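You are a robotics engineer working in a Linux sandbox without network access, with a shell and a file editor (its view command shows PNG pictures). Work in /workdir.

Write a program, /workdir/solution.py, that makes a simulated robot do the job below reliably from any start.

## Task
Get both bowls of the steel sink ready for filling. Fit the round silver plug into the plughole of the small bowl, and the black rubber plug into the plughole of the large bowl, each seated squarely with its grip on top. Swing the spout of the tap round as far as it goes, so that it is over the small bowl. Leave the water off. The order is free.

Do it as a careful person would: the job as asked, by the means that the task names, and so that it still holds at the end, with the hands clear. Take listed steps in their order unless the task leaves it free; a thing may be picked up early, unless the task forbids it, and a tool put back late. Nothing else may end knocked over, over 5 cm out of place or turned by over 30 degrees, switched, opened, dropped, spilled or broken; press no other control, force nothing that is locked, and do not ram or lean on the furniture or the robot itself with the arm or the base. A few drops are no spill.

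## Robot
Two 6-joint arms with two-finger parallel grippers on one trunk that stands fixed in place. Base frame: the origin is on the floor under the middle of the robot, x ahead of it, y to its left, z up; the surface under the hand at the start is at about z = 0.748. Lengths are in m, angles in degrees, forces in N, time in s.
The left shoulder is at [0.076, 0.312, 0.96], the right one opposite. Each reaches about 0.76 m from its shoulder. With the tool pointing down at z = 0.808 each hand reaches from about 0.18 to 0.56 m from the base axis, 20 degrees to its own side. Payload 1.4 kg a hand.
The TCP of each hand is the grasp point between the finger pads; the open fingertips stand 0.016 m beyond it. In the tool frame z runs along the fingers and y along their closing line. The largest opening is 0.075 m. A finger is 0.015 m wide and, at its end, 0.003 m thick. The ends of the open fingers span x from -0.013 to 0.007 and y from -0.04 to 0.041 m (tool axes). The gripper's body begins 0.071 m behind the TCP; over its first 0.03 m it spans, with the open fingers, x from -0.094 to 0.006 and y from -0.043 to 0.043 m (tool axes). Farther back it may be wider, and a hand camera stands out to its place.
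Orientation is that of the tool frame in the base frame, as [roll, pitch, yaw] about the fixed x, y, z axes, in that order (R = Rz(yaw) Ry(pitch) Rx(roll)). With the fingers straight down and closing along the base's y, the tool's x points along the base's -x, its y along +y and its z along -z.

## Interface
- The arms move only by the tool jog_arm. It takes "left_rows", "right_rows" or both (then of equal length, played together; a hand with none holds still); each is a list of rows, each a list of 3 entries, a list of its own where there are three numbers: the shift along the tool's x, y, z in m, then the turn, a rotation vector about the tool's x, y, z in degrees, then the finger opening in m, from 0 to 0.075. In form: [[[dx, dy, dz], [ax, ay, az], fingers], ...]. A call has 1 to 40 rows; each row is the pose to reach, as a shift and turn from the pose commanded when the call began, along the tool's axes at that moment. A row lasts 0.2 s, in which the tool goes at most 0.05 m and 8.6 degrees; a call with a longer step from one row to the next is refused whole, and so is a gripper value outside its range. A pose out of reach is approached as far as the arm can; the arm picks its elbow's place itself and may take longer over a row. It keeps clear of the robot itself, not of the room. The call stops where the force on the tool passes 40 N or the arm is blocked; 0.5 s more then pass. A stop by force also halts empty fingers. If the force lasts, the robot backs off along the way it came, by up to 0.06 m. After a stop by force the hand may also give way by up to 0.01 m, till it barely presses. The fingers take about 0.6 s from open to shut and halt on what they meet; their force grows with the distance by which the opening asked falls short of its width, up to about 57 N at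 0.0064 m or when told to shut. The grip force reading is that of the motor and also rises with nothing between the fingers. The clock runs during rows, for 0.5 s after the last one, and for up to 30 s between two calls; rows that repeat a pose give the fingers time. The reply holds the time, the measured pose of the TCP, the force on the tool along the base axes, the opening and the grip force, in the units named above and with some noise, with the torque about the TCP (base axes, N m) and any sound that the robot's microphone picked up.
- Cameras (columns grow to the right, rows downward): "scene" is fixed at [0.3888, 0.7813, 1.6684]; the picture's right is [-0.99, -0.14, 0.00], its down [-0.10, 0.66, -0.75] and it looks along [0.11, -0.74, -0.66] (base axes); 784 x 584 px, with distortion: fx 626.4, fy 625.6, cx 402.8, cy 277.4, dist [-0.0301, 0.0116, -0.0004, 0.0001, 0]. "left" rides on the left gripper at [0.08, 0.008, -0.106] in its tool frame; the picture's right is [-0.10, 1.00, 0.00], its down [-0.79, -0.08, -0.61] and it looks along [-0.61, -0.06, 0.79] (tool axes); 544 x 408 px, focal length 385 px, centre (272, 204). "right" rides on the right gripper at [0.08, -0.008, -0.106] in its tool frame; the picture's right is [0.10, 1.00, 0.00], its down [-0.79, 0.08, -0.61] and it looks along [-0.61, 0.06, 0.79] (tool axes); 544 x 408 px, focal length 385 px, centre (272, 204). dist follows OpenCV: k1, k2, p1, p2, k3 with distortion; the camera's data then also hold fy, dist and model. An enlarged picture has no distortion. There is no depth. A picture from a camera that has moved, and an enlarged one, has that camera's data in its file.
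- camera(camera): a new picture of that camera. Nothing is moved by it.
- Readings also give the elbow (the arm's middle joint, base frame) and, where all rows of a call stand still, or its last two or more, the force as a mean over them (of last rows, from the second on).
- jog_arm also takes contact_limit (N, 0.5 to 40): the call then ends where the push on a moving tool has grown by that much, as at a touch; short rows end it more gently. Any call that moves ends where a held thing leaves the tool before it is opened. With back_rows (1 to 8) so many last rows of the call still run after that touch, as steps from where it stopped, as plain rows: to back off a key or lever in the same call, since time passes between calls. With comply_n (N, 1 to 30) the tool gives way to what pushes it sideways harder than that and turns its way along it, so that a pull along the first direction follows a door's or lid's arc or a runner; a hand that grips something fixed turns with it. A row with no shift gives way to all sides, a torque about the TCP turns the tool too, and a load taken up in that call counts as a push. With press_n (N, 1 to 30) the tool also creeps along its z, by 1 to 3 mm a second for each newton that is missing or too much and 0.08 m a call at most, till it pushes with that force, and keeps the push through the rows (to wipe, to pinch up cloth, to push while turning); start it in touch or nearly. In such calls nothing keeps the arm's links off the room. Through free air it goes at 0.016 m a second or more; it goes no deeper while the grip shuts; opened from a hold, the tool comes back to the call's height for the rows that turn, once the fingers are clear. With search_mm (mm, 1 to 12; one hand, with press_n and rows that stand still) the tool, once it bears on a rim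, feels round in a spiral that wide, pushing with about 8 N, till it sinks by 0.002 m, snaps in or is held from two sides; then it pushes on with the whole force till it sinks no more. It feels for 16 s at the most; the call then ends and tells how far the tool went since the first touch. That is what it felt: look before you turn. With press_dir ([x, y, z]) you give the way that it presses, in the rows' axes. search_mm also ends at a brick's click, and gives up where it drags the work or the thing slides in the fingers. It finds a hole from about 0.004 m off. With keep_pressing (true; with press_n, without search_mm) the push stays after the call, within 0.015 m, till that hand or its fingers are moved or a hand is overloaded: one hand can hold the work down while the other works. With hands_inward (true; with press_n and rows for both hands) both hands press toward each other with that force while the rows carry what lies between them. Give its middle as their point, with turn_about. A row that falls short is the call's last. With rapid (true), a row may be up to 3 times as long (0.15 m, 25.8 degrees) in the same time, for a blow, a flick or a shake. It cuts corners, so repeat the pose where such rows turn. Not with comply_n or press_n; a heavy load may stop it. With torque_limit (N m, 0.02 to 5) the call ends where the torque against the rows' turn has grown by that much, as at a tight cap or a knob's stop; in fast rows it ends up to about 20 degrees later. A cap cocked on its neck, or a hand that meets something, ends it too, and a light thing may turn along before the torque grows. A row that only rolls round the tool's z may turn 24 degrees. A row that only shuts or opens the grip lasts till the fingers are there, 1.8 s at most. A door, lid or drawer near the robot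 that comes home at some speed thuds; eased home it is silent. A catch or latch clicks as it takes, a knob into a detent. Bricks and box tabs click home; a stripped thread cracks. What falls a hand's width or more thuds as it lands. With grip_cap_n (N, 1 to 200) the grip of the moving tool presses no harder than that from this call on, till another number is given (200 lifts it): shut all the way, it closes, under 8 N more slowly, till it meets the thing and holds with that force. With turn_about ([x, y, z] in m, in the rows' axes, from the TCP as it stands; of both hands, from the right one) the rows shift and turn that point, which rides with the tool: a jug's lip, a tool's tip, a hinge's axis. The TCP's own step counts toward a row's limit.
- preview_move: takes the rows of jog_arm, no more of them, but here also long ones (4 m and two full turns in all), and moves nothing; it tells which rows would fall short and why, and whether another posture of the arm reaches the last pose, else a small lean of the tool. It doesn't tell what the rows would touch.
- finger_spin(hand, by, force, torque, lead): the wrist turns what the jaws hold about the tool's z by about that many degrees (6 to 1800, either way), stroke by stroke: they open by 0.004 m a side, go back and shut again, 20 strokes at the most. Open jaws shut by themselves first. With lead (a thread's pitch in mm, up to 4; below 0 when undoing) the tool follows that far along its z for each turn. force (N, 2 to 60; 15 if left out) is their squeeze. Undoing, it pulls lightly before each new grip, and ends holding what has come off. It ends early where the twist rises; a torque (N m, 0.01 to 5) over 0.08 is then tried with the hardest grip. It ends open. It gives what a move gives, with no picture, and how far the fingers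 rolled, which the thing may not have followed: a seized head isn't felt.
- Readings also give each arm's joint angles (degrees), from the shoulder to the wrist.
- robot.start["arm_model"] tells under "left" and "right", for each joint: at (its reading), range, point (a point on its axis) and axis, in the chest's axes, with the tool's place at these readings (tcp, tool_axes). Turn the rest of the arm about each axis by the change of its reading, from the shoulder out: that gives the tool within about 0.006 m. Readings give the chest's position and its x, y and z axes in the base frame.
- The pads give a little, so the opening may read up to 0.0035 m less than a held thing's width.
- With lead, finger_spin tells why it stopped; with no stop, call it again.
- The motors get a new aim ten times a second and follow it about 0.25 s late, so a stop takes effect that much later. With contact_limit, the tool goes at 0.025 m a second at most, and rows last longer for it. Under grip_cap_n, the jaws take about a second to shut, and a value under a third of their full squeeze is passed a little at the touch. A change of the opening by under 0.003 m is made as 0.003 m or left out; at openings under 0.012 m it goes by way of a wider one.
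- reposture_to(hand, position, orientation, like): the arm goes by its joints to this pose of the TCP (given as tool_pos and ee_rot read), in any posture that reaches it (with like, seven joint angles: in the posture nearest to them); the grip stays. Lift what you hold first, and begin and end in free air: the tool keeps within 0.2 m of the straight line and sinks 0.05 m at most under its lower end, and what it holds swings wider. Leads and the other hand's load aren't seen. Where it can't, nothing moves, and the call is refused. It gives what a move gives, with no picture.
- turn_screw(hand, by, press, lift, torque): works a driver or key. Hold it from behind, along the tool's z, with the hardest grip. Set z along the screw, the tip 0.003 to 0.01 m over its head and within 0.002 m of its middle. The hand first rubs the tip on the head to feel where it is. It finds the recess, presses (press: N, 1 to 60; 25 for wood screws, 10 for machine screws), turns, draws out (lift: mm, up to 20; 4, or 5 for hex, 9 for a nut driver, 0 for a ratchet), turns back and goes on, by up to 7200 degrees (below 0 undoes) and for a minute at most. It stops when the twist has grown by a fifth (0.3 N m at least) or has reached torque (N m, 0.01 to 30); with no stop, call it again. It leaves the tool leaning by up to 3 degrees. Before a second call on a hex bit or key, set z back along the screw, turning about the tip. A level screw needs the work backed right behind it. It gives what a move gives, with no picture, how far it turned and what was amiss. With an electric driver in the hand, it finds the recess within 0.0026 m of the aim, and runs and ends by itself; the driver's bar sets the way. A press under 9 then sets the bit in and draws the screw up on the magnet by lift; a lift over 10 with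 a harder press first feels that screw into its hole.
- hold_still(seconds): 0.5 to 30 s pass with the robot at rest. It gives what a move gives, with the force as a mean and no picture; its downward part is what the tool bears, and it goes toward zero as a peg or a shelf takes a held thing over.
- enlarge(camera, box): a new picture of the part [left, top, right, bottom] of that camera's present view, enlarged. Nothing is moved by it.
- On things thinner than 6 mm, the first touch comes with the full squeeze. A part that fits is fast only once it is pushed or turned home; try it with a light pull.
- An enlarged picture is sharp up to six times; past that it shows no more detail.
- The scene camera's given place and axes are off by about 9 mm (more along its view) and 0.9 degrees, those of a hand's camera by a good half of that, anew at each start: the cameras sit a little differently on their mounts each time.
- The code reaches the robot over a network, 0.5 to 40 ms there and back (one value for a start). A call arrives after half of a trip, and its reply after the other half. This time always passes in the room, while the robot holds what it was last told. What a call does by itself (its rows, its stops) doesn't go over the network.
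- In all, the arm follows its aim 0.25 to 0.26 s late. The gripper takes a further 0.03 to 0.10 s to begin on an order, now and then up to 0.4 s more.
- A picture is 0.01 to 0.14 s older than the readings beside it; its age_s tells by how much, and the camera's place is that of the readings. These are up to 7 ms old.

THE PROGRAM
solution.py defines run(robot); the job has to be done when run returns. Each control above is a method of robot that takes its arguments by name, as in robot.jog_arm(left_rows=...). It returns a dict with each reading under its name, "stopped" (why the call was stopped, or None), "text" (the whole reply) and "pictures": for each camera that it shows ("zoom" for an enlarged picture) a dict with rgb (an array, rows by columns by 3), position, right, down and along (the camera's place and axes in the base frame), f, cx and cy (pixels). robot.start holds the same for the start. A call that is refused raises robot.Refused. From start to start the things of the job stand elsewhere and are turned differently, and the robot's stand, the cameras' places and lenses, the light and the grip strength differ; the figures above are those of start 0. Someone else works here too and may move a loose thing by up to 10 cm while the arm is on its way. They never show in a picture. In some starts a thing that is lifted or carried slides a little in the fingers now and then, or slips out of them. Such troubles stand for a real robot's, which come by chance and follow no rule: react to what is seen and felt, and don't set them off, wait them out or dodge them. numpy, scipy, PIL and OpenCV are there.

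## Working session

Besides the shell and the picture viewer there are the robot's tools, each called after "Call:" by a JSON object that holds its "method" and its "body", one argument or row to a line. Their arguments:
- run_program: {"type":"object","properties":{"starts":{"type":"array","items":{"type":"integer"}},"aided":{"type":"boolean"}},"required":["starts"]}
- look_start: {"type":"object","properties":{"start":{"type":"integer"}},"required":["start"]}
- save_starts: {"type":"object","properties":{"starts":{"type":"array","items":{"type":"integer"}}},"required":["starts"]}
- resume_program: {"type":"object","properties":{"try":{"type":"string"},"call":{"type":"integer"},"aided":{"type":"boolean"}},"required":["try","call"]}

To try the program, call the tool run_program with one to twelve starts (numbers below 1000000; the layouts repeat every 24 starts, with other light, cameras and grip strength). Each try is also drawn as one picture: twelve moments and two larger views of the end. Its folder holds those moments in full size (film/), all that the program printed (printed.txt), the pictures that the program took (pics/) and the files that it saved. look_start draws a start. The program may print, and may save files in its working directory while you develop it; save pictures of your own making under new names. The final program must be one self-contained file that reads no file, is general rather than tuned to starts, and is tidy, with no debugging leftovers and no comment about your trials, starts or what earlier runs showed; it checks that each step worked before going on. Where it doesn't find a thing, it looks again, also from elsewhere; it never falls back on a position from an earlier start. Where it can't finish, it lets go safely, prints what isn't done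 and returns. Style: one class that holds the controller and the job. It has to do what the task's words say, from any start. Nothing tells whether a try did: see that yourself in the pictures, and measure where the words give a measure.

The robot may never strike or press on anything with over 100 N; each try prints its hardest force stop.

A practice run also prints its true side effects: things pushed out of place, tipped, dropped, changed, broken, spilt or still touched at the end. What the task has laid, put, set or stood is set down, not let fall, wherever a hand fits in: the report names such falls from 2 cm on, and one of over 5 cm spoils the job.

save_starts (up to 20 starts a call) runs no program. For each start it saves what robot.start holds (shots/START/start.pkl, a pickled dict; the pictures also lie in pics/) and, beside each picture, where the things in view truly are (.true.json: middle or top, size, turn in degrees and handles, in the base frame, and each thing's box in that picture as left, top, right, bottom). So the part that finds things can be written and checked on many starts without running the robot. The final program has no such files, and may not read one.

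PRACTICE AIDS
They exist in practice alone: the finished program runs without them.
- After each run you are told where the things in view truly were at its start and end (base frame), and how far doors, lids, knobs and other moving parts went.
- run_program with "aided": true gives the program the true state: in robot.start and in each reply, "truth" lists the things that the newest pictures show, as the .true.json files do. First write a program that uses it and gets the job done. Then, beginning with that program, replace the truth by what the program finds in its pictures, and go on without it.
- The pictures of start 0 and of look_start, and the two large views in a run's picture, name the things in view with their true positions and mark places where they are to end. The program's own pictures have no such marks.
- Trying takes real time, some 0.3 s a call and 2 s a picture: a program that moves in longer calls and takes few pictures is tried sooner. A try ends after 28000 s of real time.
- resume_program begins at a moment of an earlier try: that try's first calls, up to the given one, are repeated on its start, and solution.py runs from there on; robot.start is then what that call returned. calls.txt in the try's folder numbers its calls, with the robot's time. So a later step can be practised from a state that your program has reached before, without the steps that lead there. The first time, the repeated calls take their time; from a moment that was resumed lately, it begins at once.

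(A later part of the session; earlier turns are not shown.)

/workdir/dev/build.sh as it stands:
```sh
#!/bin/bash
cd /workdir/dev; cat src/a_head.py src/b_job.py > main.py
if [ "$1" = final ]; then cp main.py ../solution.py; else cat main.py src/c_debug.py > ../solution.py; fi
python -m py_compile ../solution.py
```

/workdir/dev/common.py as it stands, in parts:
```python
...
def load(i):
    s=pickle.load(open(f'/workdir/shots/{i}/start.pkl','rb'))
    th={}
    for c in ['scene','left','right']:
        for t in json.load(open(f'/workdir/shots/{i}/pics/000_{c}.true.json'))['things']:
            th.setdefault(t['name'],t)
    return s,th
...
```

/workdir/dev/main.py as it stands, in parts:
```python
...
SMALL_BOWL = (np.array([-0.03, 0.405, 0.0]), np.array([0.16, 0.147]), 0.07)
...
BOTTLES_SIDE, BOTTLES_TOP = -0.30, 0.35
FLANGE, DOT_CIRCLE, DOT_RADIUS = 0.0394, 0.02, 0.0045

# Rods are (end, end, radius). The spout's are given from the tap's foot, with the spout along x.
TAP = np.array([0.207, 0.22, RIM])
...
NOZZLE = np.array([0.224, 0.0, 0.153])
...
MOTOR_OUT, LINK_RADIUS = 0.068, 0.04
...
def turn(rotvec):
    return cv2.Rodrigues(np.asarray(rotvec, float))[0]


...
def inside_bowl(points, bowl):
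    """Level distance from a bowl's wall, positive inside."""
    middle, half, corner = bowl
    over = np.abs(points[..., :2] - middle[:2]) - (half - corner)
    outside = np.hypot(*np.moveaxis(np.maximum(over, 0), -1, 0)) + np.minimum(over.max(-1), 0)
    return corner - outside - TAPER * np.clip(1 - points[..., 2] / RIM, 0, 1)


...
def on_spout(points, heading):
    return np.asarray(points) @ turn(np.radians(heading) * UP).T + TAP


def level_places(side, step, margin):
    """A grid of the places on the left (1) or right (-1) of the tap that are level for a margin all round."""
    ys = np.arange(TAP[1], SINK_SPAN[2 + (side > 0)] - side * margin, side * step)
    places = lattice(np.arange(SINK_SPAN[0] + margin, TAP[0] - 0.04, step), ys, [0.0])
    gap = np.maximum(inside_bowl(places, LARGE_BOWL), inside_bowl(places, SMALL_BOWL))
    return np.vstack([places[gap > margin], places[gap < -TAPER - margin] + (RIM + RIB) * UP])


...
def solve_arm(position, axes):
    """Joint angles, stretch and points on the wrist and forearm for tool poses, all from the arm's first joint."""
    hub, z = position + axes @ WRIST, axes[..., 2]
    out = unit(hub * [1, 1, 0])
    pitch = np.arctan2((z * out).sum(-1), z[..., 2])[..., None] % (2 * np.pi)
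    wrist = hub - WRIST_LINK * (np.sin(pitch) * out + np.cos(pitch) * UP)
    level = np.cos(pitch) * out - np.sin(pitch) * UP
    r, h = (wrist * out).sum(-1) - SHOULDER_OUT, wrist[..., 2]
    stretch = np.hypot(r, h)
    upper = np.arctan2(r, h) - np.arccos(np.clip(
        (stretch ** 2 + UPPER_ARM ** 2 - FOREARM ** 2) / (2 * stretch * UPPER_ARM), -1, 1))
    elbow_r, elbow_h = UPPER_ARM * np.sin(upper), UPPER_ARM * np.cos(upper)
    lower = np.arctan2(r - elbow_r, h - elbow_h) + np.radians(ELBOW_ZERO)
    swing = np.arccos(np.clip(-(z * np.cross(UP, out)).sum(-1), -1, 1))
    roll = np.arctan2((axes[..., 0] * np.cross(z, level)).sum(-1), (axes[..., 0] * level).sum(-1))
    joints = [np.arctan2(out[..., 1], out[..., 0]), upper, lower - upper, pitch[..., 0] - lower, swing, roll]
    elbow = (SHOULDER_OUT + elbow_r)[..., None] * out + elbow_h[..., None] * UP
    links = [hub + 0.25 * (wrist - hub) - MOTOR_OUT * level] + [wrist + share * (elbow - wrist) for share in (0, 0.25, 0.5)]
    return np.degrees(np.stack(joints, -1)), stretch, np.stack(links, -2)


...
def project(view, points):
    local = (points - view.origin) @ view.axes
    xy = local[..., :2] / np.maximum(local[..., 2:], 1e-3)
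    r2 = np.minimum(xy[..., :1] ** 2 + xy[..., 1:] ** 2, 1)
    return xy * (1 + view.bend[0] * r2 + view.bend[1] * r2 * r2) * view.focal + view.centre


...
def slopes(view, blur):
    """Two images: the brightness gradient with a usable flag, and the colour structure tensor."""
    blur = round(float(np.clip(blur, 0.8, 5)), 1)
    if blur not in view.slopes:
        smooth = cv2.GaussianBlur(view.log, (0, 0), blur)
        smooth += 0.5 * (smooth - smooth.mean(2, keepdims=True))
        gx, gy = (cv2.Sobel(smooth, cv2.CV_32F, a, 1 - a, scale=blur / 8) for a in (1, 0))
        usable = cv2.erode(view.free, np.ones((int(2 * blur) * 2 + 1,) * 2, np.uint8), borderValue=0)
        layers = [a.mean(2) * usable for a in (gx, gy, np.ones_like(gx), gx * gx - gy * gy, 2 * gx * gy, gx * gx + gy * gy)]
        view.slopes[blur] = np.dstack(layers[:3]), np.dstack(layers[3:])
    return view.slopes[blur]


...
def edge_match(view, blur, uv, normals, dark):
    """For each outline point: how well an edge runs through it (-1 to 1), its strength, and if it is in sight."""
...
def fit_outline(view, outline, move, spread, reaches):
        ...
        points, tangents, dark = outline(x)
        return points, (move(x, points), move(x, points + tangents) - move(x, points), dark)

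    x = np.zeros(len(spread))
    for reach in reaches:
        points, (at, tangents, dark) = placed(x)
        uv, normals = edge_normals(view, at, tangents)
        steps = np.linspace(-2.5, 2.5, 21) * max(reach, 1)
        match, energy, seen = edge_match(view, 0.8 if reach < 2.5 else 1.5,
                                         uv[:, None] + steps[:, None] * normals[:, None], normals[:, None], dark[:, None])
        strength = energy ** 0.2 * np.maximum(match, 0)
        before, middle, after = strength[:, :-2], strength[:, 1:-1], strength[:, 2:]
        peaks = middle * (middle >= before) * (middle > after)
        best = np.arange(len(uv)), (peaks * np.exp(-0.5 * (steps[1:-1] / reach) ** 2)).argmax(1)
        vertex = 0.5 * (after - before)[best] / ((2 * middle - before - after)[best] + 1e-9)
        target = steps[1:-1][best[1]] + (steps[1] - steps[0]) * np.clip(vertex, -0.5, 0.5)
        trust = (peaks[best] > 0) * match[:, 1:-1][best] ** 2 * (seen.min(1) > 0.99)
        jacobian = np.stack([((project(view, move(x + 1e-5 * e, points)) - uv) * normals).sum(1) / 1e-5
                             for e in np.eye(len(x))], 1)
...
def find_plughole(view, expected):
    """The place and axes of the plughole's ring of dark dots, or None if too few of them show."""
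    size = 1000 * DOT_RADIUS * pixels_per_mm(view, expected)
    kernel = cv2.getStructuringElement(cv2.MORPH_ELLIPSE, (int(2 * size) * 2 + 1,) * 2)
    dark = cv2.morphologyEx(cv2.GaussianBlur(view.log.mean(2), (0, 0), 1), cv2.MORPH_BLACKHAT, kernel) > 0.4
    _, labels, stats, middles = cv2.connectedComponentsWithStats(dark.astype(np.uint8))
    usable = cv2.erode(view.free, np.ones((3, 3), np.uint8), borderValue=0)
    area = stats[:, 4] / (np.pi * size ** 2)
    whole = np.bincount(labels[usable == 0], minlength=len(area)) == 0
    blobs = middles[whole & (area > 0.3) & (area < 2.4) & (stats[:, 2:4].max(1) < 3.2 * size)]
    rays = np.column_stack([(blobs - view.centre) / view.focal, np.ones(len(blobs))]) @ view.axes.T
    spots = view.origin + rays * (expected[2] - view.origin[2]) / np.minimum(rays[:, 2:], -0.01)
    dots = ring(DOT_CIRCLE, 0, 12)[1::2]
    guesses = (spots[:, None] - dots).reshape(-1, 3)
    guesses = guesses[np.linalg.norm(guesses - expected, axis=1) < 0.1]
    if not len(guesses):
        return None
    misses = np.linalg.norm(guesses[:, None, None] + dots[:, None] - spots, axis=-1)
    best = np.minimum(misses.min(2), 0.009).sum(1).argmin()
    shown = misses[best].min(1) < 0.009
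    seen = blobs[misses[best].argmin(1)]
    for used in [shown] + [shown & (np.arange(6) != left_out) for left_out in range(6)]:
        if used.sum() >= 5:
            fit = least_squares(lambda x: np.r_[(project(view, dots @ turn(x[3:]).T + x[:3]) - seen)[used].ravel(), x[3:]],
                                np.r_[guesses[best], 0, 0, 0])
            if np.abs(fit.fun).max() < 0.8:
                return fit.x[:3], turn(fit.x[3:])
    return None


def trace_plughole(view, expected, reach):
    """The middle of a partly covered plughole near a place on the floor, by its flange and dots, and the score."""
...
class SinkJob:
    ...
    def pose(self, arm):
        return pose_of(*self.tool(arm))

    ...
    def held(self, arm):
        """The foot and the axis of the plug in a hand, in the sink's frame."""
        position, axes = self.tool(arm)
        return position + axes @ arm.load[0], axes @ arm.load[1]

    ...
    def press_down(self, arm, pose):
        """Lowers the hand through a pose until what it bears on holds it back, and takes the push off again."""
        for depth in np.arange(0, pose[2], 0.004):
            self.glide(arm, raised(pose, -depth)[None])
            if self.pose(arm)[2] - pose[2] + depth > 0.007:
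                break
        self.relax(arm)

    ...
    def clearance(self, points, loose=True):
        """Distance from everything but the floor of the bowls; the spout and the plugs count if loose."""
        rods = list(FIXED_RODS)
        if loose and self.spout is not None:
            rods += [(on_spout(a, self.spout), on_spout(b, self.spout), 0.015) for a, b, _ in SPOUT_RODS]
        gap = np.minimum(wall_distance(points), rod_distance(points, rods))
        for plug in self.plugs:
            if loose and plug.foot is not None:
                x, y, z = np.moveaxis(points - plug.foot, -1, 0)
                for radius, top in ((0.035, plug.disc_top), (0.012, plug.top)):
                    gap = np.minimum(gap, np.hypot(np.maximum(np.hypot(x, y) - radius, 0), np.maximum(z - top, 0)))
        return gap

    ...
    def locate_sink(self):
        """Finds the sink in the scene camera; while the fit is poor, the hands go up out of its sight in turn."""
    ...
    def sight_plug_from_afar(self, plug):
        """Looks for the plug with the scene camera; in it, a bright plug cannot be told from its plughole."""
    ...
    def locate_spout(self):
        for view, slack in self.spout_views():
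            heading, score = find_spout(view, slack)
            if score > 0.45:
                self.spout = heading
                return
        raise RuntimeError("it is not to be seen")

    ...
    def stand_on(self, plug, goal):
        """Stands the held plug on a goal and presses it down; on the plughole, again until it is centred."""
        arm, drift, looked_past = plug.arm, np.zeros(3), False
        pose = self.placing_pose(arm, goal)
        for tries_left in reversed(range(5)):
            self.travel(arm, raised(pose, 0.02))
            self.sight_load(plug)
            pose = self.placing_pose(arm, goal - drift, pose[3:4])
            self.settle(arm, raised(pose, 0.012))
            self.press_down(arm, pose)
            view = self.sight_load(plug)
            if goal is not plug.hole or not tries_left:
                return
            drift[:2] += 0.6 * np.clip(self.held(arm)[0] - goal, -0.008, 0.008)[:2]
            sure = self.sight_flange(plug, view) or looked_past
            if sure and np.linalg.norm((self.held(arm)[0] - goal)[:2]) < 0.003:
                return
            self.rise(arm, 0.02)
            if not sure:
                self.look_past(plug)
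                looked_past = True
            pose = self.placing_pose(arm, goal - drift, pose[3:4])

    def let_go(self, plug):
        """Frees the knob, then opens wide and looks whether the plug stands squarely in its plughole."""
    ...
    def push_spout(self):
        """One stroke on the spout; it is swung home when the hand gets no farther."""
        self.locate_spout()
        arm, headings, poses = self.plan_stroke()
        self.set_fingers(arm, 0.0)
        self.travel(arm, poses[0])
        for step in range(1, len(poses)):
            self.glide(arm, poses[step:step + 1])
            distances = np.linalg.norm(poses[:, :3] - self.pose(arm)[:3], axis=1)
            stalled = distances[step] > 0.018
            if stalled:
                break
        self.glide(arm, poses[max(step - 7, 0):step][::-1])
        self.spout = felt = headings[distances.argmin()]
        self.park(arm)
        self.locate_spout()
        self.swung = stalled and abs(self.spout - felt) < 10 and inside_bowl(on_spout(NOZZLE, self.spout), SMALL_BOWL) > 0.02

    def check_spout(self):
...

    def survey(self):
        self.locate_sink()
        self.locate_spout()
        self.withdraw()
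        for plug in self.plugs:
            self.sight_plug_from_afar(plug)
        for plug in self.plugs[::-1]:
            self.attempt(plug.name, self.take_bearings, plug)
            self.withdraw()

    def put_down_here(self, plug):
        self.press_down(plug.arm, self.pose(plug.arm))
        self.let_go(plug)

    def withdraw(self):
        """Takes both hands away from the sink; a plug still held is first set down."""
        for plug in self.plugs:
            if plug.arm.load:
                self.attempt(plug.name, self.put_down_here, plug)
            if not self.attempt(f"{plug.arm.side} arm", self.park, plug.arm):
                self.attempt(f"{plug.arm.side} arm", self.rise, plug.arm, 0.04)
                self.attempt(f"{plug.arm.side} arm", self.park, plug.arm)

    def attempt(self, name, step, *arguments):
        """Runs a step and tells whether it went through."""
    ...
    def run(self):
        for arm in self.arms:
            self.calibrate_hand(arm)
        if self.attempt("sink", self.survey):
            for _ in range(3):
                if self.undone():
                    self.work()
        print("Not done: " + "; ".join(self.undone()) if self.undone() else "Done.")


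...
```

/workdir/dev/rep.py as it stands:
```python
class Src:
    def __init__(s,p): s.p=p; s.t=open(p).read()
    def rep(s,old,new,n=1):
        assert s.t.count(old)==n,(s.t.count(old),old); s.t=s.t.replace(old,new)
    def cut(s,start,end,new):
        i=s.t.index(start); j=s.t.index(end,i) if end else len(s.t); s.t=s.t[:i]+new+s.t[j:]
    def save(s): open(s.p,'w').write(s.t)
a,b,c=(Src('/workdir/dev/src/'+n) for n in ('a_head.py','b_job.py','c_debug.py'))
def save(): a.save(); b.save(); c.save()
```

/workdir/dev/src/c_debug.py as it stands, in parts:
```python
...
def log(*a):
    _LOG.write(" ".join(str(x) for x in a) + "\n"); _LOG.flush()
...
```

```bash
cd /workdir/runs; grep -l -i "slip" */printed.txt; grep -h -v "^END\|^Done" */printed.txt | sort | uniq -c | sort -rn | head -20; ls 021_start36; grep -v jog 021_start36/debug.txt | grep -v origin | cut -c1-130 | sed -n 1,200p
```

```text
011_start4/printed.txt
     13 spout: it is not to be seen
     12 silver plug: it is not between the fingers
      8 silver plug: the left hand does not get to its place
      6 right arm: 0.0752 is not a number from 0 to 0.075
      4 silver plug: it slipped out of the fingers
      4 silver plug: it is out of reach
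      4 black plug: it is not between the fingers
      3 left arm: 0.0752 is not a number from 0 to 0.075
      3 Not done: the silver plug is not in its plughole
      2 silver plug: the left hand has no clear way
      2 right_grip_width: 0.0749
      2 right_elbow: [0.292, -0.3011, 1.1171]
      2 left_joint angles: [-36.2, 1.4, 0.0, 90.8, 87.7, 90.6, -35.9]
      2 left_grip_width: 0.0749
      2 left_elbow: [0.081, 0.3162, 1.2239]
      2 left_ee_rot: [179.5, -0.3, -179.7]
      2 chest position: [0.0001, 0.0, 0.9598]
      2 Not done: the spout is not at its stop over the small bowl
      1 up [0.6542, -0.2986, 0.7887] [-157.3, 65.1, -125.0] [1.5, -0.8, 0.3] stopped in row 2 (right hand): the arm was blocked (hand on something outside); the commanded pose is now the measured one ['stops so far: 1', 'stopped in row 2 (right hand): the arm was blocked (hand on something outside); the commanded pose is now the measured one']
      1 up [0.6508, -0.3005, 0.7823] [-159.7, 64.0, -127.9] [-11.8, 0.8, 22.9] None []
calls.txt
dbg_001.jpg
dbg_002.jpg
dbg_003.jpg
dbg_004.jpg
dbg_005.jpg
dbg_006.jpg
dbg_007.jpg
dbg_008.jpg
dbg_009.jpg
dbg_010.jpg
dbg_011.jpg
dbg_012.jpg
dbg_013.jpg
dbg_014.jpg
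dbg_015.jpg
dbg_016.jpg
dbg_017.jpg
dbg_018.jpg
dbg_019.jpg
dbg_020.jpg
dbg_021.jpg
dbg_022.jpg
dbg_023.jpg
dbg_024.jpg
dbg_025.jpg
dbg_026.jpg
dbg_027.jpg
dbg_028.jpg
dbg_029.jpg
dbg_030.jpg
dbg_031.jpg
debug.txt
film
film.png
pics
printed.txt
rec.pkl
solution.py
view_001.pkl
view_002.pkl
view_003.pkl
view_004.pkl
view_005.pkl
view_006.pkl
view_007.pkl
view_008.pkl
view_009.pkl
view_010.pkl
view_011.pkl
view_012.pkl
view_013.pkl
view_014.pkl
view_015.pkl
view_016.pkl
view_017.pkl
view_018.pkl
view_019.pkl
view_020.pkl
view_021.pkl
view_022.pkl
view_023.pkl
view_024.pkl
view_025.pkl
view_026.pkl
view_027.pkl
view_028.pkl
view_029.pkl
view_030.pkl
view_031.pkl
   align [86.6,9.1,-114.9] 0.92
   align [80.0,-13.6,-102.4] 0.94
   align [167.4,937.8,884.6] 0.82
locate_spout
   #1 spout 204.0 0.70
park left
  travel left [-367.8,537.4,302.0][20.0,25.0,0.0]
park right
  travel right [-367.8,-222.6,302.0][-20.0,25.0,0.0]
   #2 plug [-139.9,635.3,156.3] tilt [-0.1,-0.3] score 0.84
   #3 plug [56.0,21.0,6.3] tilt [-0.3,0.2] score 0.89
take_bearings black plug
  travel right [-143.0,-13.7,245.0][13.0,16.6,0.0]
sight_plughole black plug
   #4 hole ('[6.0,16.3,9.0]', '[2.3,-1.9,0.2]')
park left
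park right
  travel right [-366.0,-229.0,298.8][-20.0,25.0,0.0]
take_bearings silver plug
  travel left [-147.0,407.7,245.0][-5.1,13.1,0.0]
sight_plughole silver plug
   #5 hole ('[2.6,0.2,3.4]', '[-0.6,-0.9,0.2]')
park left
  travel left [-366.5,535.1,300.5][20.0,25.0,0.0]
park right
fit_plug silver plug
pick_up silver plug
locate_plug silver plug
  travel left [-226.7,616.2,290.3][18.7,15.3,0.0]
sight_plug silver plug  0.16
   bare hole
   #6 plug [-133.3,641.4,152.4] tilt [-1.6,-1.2] score 0.67
  travel left [-139.3,638.9,223.6][22.8,20.1,0.0]
sight_plug silver plug  0.13
   #7 plug [-135.3,637.4,157.0] tilt [-0.2,-0.5] score 0.78
  travel left [-140.3,635.3,208.3][22.4,20.0,0.0]
  settle left [-140.3,635.3,183.3][22.4,20.0,0.0]
sight_plug silver plug  0.02
   #8 plug [-134.8,637.1,157.9] tilt [-0.4,-1.0] score 0.75
  rise left 0.02
sight_load silver plug
   #9 plug [-136.5,637.3,173.9] tilt [-0.5,-1.2] score 0.68
   load [2.4,0.3,28.8] [18.9,-0.6] True
stand_on silver plug 
  travel left [-36.1,408.6,48.0][-30.2,18.9,-0.6]
sight_load silver plug
   #10 plug [-32.2,405.5,17.4] tilt [0.6,-0.1] score 0.83
   load [1.9,0.1,29.3] [18.9,-0.7] True
  settle left [-36.5,409.1,40.3][-30.2,18.9,-0.7]
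press_down left [-36.5,409.1,28.3][-30.2,18.9,-0.7]
sight_load silver plug
   #11 plug [-31.8,405.2,-0.2] tilt [0.7,-0.3] score 0.82
   load [2.9,0.4,27.8] [19.9,-0.6] True
sight_flange silver plug 
   #12 flange [-0.7,-1.5,0.9] z -0.2 score 0.39
let_go silver plug
  rise left 0.008
sight_plug silver plug  0.02
   #13 plug [-31.6,407.3,-1.1] tilt [1.7,-2.5] score 0.78
  rise left 0.035
park left
  travel left [-365.8,536.7,299.8][20.0,25.0,0.0]
park right
push_spout
locate_spout
   #14 spout 203.0 0.70
  travel right [35.0,89.6,297.0][74.0,85.0,0.0]
park right
  travel right [-366.0,-229.0,298.8][-20.0,25.0,0.0]
locate_spout
   #15 spout 155.0 0.73
push_spout
locate_spout
   #16 spout 155.0 0.73
  travel left [-3.9,255.0,297.0][-4.0,85.0,0.0]
park left
  travel left [-365.8,536.7,299.8][20.0,25.0,0.0]
locate_spout
   #17 spout 139.0 0.71
fit_plug black plug
pick_up black plug
locate_plug black plug
  travel right [-112.8,-6.8,244.9][12.7,21.1,0.0]
sight_plug black plug  0.16
   #18 plug [56.0,14.6,0.1] tilt [-0.1,0.0] score 0.93
  travel right [23.9,6.1,90.2][14.5,40.0,0.0]
sight_plug black plug  0.13
   #19 plug [55.8,11.7,5.4] tilt [-1.3,-0.3] score 0.84
  travel right [49.7,10.1,74.4][14.3,42.0,0.0]
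  settle right [49.7,10.1,49.4][14.3,42.0,0.0]
sight_plug black plug  0.02
   #20 plug [55.8,11.6,6.1] tilt [-0.0,0.2] score 0.72
  rise right 0.02
sight_load black plug
   #21 plug [50.1,9.8,19.9] tilt [0.9,-0.5] score 0.65
   load [21.2,-0.3,33.0] [41.3,-0.5] True
stand_on black plug 
  travel right [-5.5,-2.3,58.8][29.5,41.3,-0.5]
sight_load black plug
   #22 plug [-2.7,-1.0,17.4] tilt [0.2,1.2] score 0.59
   load [21.3,-0.5,33.1] [41.7,0.6] True
  settle right [-5.4,-2.9,50.9][29.5,41.7,0.6]
press_down right [-5.4,-2.9,38.9][29.5,41.7,0.6]
sight_load black plug
   #23 plug [2.2,2.7,7.5] tilt [-0.4,-0.7] score 0.76
   load [20.9,-0.3,33.4] [41.9,0.2] True
sight_flange black plug 
   #24 flange [-1.3,-2.4,-0.5] z 7.5 score 0.38
  rise right 0.02
  travel right [-7.3,-4.8,58.9][29.5,41.9,0.2]
sight_load black plug
   #25 plug [-2.5,-1.5,18.6] tilt [2.4,0.7] score 0.68
   load [21.9,-0.4,34.4] [44.1,-0.3] True
  settle right [-8.9,-5.2,51.9][29.5,44.1,-0.3]
press_down right [-8.9,-5.2,39.9][29.5,44.1,-0.3]
sight_load black plug
   #26 plug [0.5,-0.3,0.6] tilt [-0.7,0.6] score 0.75
   load [21.8,-0.5,33.9] [44.6,0.8] True
sight_flange black plug 
   #27 flange [0.0,0.2,-0.3] z 0.6 score 0.35
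let_go black plug
  rise right 0.008
sight_plug black plug  0.02
   #28 plug [1.9,1.6,-0.2] tilt [-1.0,1.0] score 0.61
  rise right 0.035
park left
park right
  travel right [-364.7,-226.8,291.5][-20.0,25.0,0.0]
check_plug silver plug
locate_plug silver plug
  travel left [-145.4,409.3,245.0][-4.9,12.3,0.0]
sight_plug silver plug  0.16
   #29 plug [-32.9,409.3,-1.2] tilt [-0.3,-1.1] score 0.87
park left
  travel left [-365.8,536.7,299.8][20.0,25.0,0.0]
park right
check_plug black plug
locate_plug black plug
  travel right [-139.4,-11.3,245.0][13.2,16.3,0.0]
sight_plug black plug  0.16
   #30 plug [1.7,3.3,-8.3] tilt [0.1,-0.0] score 0.93
park left
park right
  travel right [-364.7,-226.8,291.5][-20.0,25.0,0.0]
check_spout
locate_spout
   #31 spout 139.0 0.71
```

```bash
cd /workdir/runs; cat 011_start4/printed.txt; grep -n -B4 -A3 "slipped" 011_start4/debug.txt | cut -c1-190 | head -70; cd ../dev; cat > acc.py <<'E'
import sys,re,glob,numpy as np
T={24:[(1,-1),(-3,2)],25:[(-3,2),(2,0)],26:[(-1,2),(0,1)],31:[(-1,1),(-1,2)],141:[(-2,2),(-1,1)],176:[(1,2),(-1,0)],161:[(0,0),(-2,0)],36:[(-3,3),(0,1)],37:[(0,2),(-1,1)],38:[(-3,0),(-3,0)],39:[(-2,0),(-3,2)],40:[(0,0),(1,0)]}
for s,t in T.items():
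    L=[l for l in open(f'../runs/021_start{s}/debug.txt') if 'jog' not in l and 'origin' not in l]
    for k,n in enumerate(('silver','black')):
        i=max(i for i,l in enumerate(L) if l.startswith('let_go '+n))
        v=lambda l:np.array(eval(re.search(r'\[.*?\]',l).group()))
        h=np.array([-30,405,0]) if k==0 else np.zeros(3)
        fl=v(L[i-1]); sc=L[i-1].split()[-1]; pl=v(L[i-4])
        after=v(next(l for l in L[i:] if '#' in l and 'plug' in l))
        print(s,n,'held',(pl-h-fl)[:2].round(1),'fl',sc,'after',(after-h)[:2].round(1),'true',t[k], 'presses',sum(l.startswith('sight_flange '+n) for l in L))
E
python acc.py
```

```text
silver plug: it is out of reach
silver plug: it is out of reach
silver plug: it is out of reach
silver plug: it slipped out of the fingers
silver plug: it slipped out of the fingers
silver plug: it slipped out of the fingers
silver plug: it is out of reach
silver plug: it slipped out of the fingers
Done.
END [(np.True_, '[0.4,-0.3,-1.9]'), (np.True_, '[-1.8,5.9,-2.4]')] True 141.0 pics 76 t 547.1
127-   load [10.0,0.2,27.4] [25.5,-0.3] True
128-measure_plughole silver plug
129-  travel left [-51.9,482.7,147.3][-29.3,23.0,-0.3]
130-      jog l t133.7 n23 [-95.6,628.3,259.4][5.7,27.7,-0.4] lead [0.0,0.0,0.0,0.0,0.0,0.0] F [0.1, 0.6, 0.2] w 0.0 15.1 stopped in row 7 (left hand): the held thing left the tool; the comm
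131:!! travel it slipped out of the fingers
132:!! measure_plughole it slipped out of the fingers
133:!! fit_plug it slipped out of the fingers
134-park left
135-  travel left [-364.0,639.5,301.1][20.0,25.0,0.0]
136-      jog l t137.8 n18 [-363.7,636.9,303.4][20.0,25.6,-0.2] lead [0.7,-0.3,0.5,0.3,-0.3,0.8] F [1.8, -0.2, 1.6] w 0.0 14.7   
--
365-   origin [634.0,-259.5,748.9] twist [0.7,0.6,5.2] 0.0 True
366-      jog l t358.8 n4 [-96.6,648.0,188.5][10.6,27.9,0.2] lead [-0.1,-0.9,0.4,-0.4,-0.0,-0.1] F [2.3, 0.3, 0.4] w 0.0192 21.1   
367-  rise left 0.02
368-      jog l t361.1 n5 [-96.3,647.9,208.7][10.5,27.9,0.2] lead [0.0,0.0,0.0,0.0,0.0,0.0] F [-0.2, 0.5, 0.3] w 0.0 30.0 stopped in row 5 (left hand): the held thing left the tool; the comm
369:!! rise it slipped out of the fingers
370:!! pick_up it slipped out of the fingers
371:!! fit_plug it slipped out of the fingers
372-fit_plug silver plug
373-pick_up silver plug
374-      jog l t362.8 n4 [-96.3,647.8,208.8][10.5,27.9,0.2] lead [0.0,0.0,0.0,-0.0,-0.0,0.0] F [-1.5, 0.4, -0.7] w 0.0604 0.1   
--
393-   origin [634.0,-259.5,748.9] twist [0.7,0.6,5.2] 0.0 True
394-      jog l t379.4 n4 [-96.5,646.3,182.5][10.4,27.7,0.0] lead [-0.0,0.5,0.4,-0.2,0.0,0.3] F [-2.1, 0.3, 0.5] w 0.0192 24.3   
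395-  rise left 0.02
396-      jog l t381.7 n5 [-97.2,647.8,203.2][10.5,27.5,0.2] lead [0.0,0.0,0.0,0.0,0.0,0.0] F [0.5, 0.2, 0.2] w 0.0 21.6 stopped in row 5 (left hand): the held thing left the tool; the comma
397:!! rise it slipped out of the fingers
398:!! pick_up it slipped out of the fingers
399:!! fit_plug it slipped out of the fingers
400-fit_plug silver plug
401-pick_up silver plug
402-      jog l t383.4 n4 [-97.1,647.9,203.3][10.5,27.5,0.2] lead [-0.0,-0.0,0.1,-0.0,0.0,-0.0] F [-0.7, 1.2, -1.3] w 0.0603 0.1   
--
451-   load [11.9,-0.0,26.2] [28.9,-0.2] True
452-measure_plughole silver plug
453-  travel left [-124.0,419.5,159.5][-40.8,23.6,-0.2]
454-      jog l t430.3 n22 [-105.6,585.6,263.5][-3.4,27.7,-0.2] lead [0.0,0.0,0.0,0.0,0.0,0.0] F [7.5, 0.1, 3.6] w 0.0 0.1 stopped in row 8 (left hand): the held thing left the tool; the com
455:!! travel it slipped out of the fingers
456:!! measure_plughole it slipped out of the fingers
457:!! fit_plug it slipped out of the fingers
458-park left
459-  travel left [-364.0,639.5,301.1][20.0,25.0,0.0]
460-      jog l t434.4 n18 [-364.9,641.4,303.4][20.1,25.6,-0.1] lead [-0.6,-0.4,0.6,0.3,0.1,-0.4] F [2.3, 2.1, 4.7] w 0.0 0.1   
24 silver held [ 2.1 -1.5] fl 0.35 after [ 2.2 -2.1] true (1, -1) presses 1
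24 black held [-1.5  1.8] fl 0.35 after [-1.4  3.2] true (-3, 2) presses 1
25 silver held [-1.4  1.3] fl 0.31 after [-0.6  0.8] true (-3, 2) presses 1
25 black held [ 2.3 -0.6] fl 0.32 after [4.4 0.2] true (2, 0) presses 1
26 silver held [0.2 1. ] fl 0.32 after [0.5 1.2] true (-1, 2) presses 1
26 black held [0.5 0.8] fl 0.30 after [2.4 0.5] true (0, 1) presses 1
31 silver held [-0.6  0.4] fl 0.43 after [ 1.3 -1.6] true (-1, 1) presses 2
31 black held [0.4 1.2] fl 0.42 after [0.4 1.2] true (-1, 2) presses 1
141 silver held [-1.2  0. ] fl 0.36 after [1.  0.7] true (-2, 2) presses 2
141 black held [0.2 0.9] fl 0.30 after [0.9 1.9] true (-1, 1) presses 4
176 silver held [2.1 1.4] fl 0.40 after [1.8 1.2] true (1, 2) presses 1
176 black held [1.  0.5] fl 0.35 after [0.9 0.2] true (-1, 0) presses 2
161 silver held [ 1.2 -0.7] fl 0.41 after [ 1.7 -0.8] true (0, 0) presses 3
161 black held [0.1 0.1] fl 0.33 after [-0.9  0.1] true (-2, 0) presses 2
36 silver held [-1.1  1.7] fl 0.39 after [-1.6  2.3] true (-3, 3) presses 1
36 black held [ 0.5 -0.5] fl 0.35 after [1.9 1.6] true (0, 1) presses 2
37 silver held [0.5 1.6] fl 0.35 after [-0.4  3.1] true (0, 2) presses 2
37 black held [ 1.6 -0.9] fl 0.32 after [0.6 1.5] true (-1, 1) presses 2
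38 silver held [-2.  -0.5] fl 0.41 after [-0.1 -2. ] true (-3, 0) presses 1
38 black held [-1.9 -0.4] fl 0.30 after [-1.  -0.1] true (-3, 0) presses 2
39 silver held [-0.5 -1. ] fl 0.39 after [ 1.4 -2.5] true (-2, 0) presses 1
39 black held [-1.2  1.5] fl 0.41 after [-0.2  1.2] true (-3, 2) presses 2
40 silver held [ 1.3 -0.2] fl 0.38 after [ 1.  -0.2] true (0, 0) presses 2
40 black held [ 0.7 -0.5] fl 0.28 after [ 3.1 -0.2] true (1, 0) presses 2
```

```bash
cd /workdir/dev; cat views.py | head -20; cat > t_fl.py <<'E'
import main as M; from main import *
import pickle,glob,sys
def lv(p):
    d=pickle.load(open(p,'rb')); rgb=cv2.imdecode(d['rgb'],-1)
    v=SimpleNamespace(**d); v.log=np.log(rgb.astype(np.float32)+10); v.free=cv2.imdecode(d['free'],-1); v.slopes={}
    return v
V=[]
for p in sorted(glob.glob('../runs/021_*/view_*.pkl')):
    d=pickle.load(open(p,'rb'))
    if 'flange' in d: V.append(lv(p))
print(len(V))
for F in (0.0385,0.0394,0.040,0.0405,0.041):
    M.FLANGE=F; R=[trace_plughole(v,v.expected,0.018) for v in V]
    d=np.array([r[0]-v.flange[0] for r,v in zip(R,V)])*1e3
    print(F,np.mean([r[1] for r in R]).round(3),np.min([r[1] for r in R]).round(3),np.median(d,0).round(2))
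E
python t_fl.py
```

```text
import pickle,glob,re,cv2,numpy as np
from types import SimpleNamespace
def lv(path):
    d=pickle.load(open(path,'rb')); rgb=cv2.imdecode(d.pop('rgb'),-1); d['free']=cv2.imdecode(d['free'],-1)
    return SimpleNamespace(**d,log=np.log(rgb.astype(np.float32)+10),slopes={},rgb=rgb)
def draw(M,v,pts,text=''):
    im=(255*(v.rgb/255)**.75).astype(np.uint8); im[v.free==0]=im[v.free==0]*.8+[0,0,40]
    for u in (M.project(v,pts) if len(pts) else []):
        if np.abs(u).max()<2000: cv2.circle(im,tuple(np.round(u).astype(int).tolist()),1,(0,255,0),-1)
    cv2.putText(im,text,(4,im.shape[0]-8),0,.6,(255,255,0),2); return im
def sheet(ims,cols,path,scale=1):
    ims=[cv2.resize(i,None,fx=scale,fy=scale,interpolation=cv2.INTER_AREA) for i in ims]
    while len(ims)%cols: ims.append(np.zeros_like(ims[0]))
    cv2.imwrite(path,np.vstack([np.hstack(ims[i:i+cols]) for i in range(0,len(ims),cols)])[...,::-1])
40
0.0385 0.501 0.221 [-2.1   0.74  1.55]
0.0394 0.522 0.291 [-0.04 -0.01  0.01]
0.04 0.527 0.341 [ 1.4  -0.57 -1.11]
0.0405 0.508 0.15 [ 2.51 -1.13 -2.06]
0.041 0.47 0.149 [ 3.39 -1.8  -2.28]
```

```bash
cd /workdir/dev; cat > e2.py <<'E'
from rep import *
a.rep('FLANGE, DOT_CIRCLE, DOT_RADIUS = 0.0394, 0.02, 0.0045','FLANGE, DOT_CIRCLE, DOT_RADIUS = 0.04, 0.02, 0.0045')
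a.rep('''    links = [hub + 0.25 * (wrist - hub) - MOTOR_OUT * level] + [wrist + share * (elbow - wrist) for share in (0, 0.25, 0.5)]
''','''    links = [hub + 0.25 * (wrist - hub) - MOTOR_OUT * level]
    links += [wrist + share * (elbow - wrist) for share in (0, 0.25, 0.5)]
''')
a.rep('''        layers = [a.mean(2) * usable for a in (gx, gy, np.ones_like(gx), gx * gx - gy * gy, 2 * gx * gy, gx * gx + gy * gy)]
''','''        layers = gx, gy, np.ones_like(gx), gx * gx - gy * gy, 2 * gx * gy, gx * gx + gy * gy
        layers = [layer.mean(2) * usable for layer in layers]
''')
a.rep('''        match, energy, seen = edge_match(view, 0.8 if reach < 2.5 else 1.5,
                                         uv[:, None] + steps[:, None] * normals[:, None], normals[:, None], dark[:, None])
''','''        across = uv[:, None] + steps[:, None] * normals[:, None]
        match, energy, seen = edge_match(view, 0.8 if reach < 2.5 else 1.5, across, normals[:, None], dark[:, None])
''')
a.rep('''    for used in [shown] + [shown & (np.arange(6) != left_out) for left_out in range(6)]:
        if used.sum() >= 5:
            fit = least_squares(lambda x: np.r_[(project(view, dots @ turn(x[3:]).T + x[:3]) - seen)[used].ravel(), x[3:]],
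                                np.r_[guesses[best], 0, 0, 0])
''','''
    def residuals(x, used):
        return np.r_[(project(view, dots @ turn(x[3:]).T + x[:3]) - seen)[used].ravel(), x[3:]]

    for used in [shown] + [shown & (np.arange(6) != left_out) for left_out in range(6)]:
        if used.sum() >= 5:
            fit = least_squares(residuals, np.r_[guesses[best], 0, 0, 0], args=(used,))
''')
a.rep("# Rods are (end, end, radius). The spout's are given from the tap's foot, with the spout along x.",
      "# Rods are (end, end, radius). The fixed ones cover the tap, its lever and the scraper that leans in the\n# large bowl. The spout's are given from the tap's foot, with the spout along x.")
b.rep('''        self.swung = stalled and abs(self.spout - felt) < 10 and inside_bowl(on_spout(NOZZLE, self.spout), SMALL_BOWL) > 0.02
''','''        over_bowl = inside_bowl(on_spout(NOZZLE, self.spout), SMALL_BOWL) > 0.02
        self.swung = stalled and over_bowl and abs(self.spout - felt) < 10
''')
b.rep("if sure and np.linalg.norm((self.held(arm)[0] - goal)[:2]) < 0.003:","if sure and np.linalg.norm((self.held(arm)[0] - goal)[:2]) < (0.0025 if tries_left > 2 else 0.0035):")
b.rep('''    def survey(self):
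        self.locate_sink()
        self.locate_spout()
        self.withdraw()
''','''    def survey(self):
        """Takes the hands out of the sink, finds the plugs, and ties each arm's readings to its plughole."""
        self.withdraw()
''')
b.rep('''    def put_down_here(self, plug):
        self.press_down(plug.arm, self.pose(plug.arm))
        self.let_go(plug)
''','''    def put_down(self, plug):
        """Stands a held plug on the nearest level place or, failing that, lowers it where it is; then lets go."""
        spots = level_places(plug.arm.sign, 0.02, 0.05)
        nearest = spots[np.linalg.norm((spots - self.held(plug.arm)[0])[:, :2], axis=1).argmin()]
        if not self.attempt(plug.name, self.stand_on, plug, nearest) and plug.arm.load:
            self.press_down(plug.arm, self.pose(plug.arm))
        if plug.arm.load:
            self.let_go(plug)
''')
b.rep("self.attempt(plug.name, self.put_down_here, plug)","self.attempt(plug.name, self.put_down, plug)")
b.rep('''        if self.attempt("sink", self.survey):
            for _ in range(3):
''','''        if self.attempt("sink", self.locate_sink) and self.attempt("spout", self.locate_spout):
            self.survey()
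            for _ in range(3):
''')
c.rep("put_down_here","put_down")
save()
E
python e2.py; ./build.sh; awk 'length>120{print FILENAME":"FNR": "length}' main.py; python -m pyflakes main.py 2>&1 | head; timeout 300 python fake.py 0 11 2>&1 | tail -4
```

```text
python3.13: No module named pyflakes
   |
   V[-30,2,0,0,5] r0:0.06reach |
   r0:0.00f |
  
```

```bash
cd /workdir/dev; cat > e3.py <<'E'
from rep import *
b.rep('''        for plug in self.plugs:
            self.sight_plug_from_afar(plug)
''','''        for plug in self.plugs:
            self.attempt(plug.name, self.sight_plug_from_afar, plug)
''')
save()
E
python e3.py; ./build.sh; timeout 400 python fake.py 2>&1 | grep -c "^Done"; python - <<'E'
import ast,re
s=open('main.py').read(); t=ast.parse(s)
names=[n.name for n in ast.walk(t) if isinstance(n,ast.FunctionDef)]+[x.id for n in t.body if isinstance(n,ast.Assign) for x in ast.walk(n.targets[0]) if isinstance(x,ast.Name)]
print([n for n in names if len(re.findall(r'\b'+n+r'\b',s))<2])
E
```

```text
24
['__init__']
```

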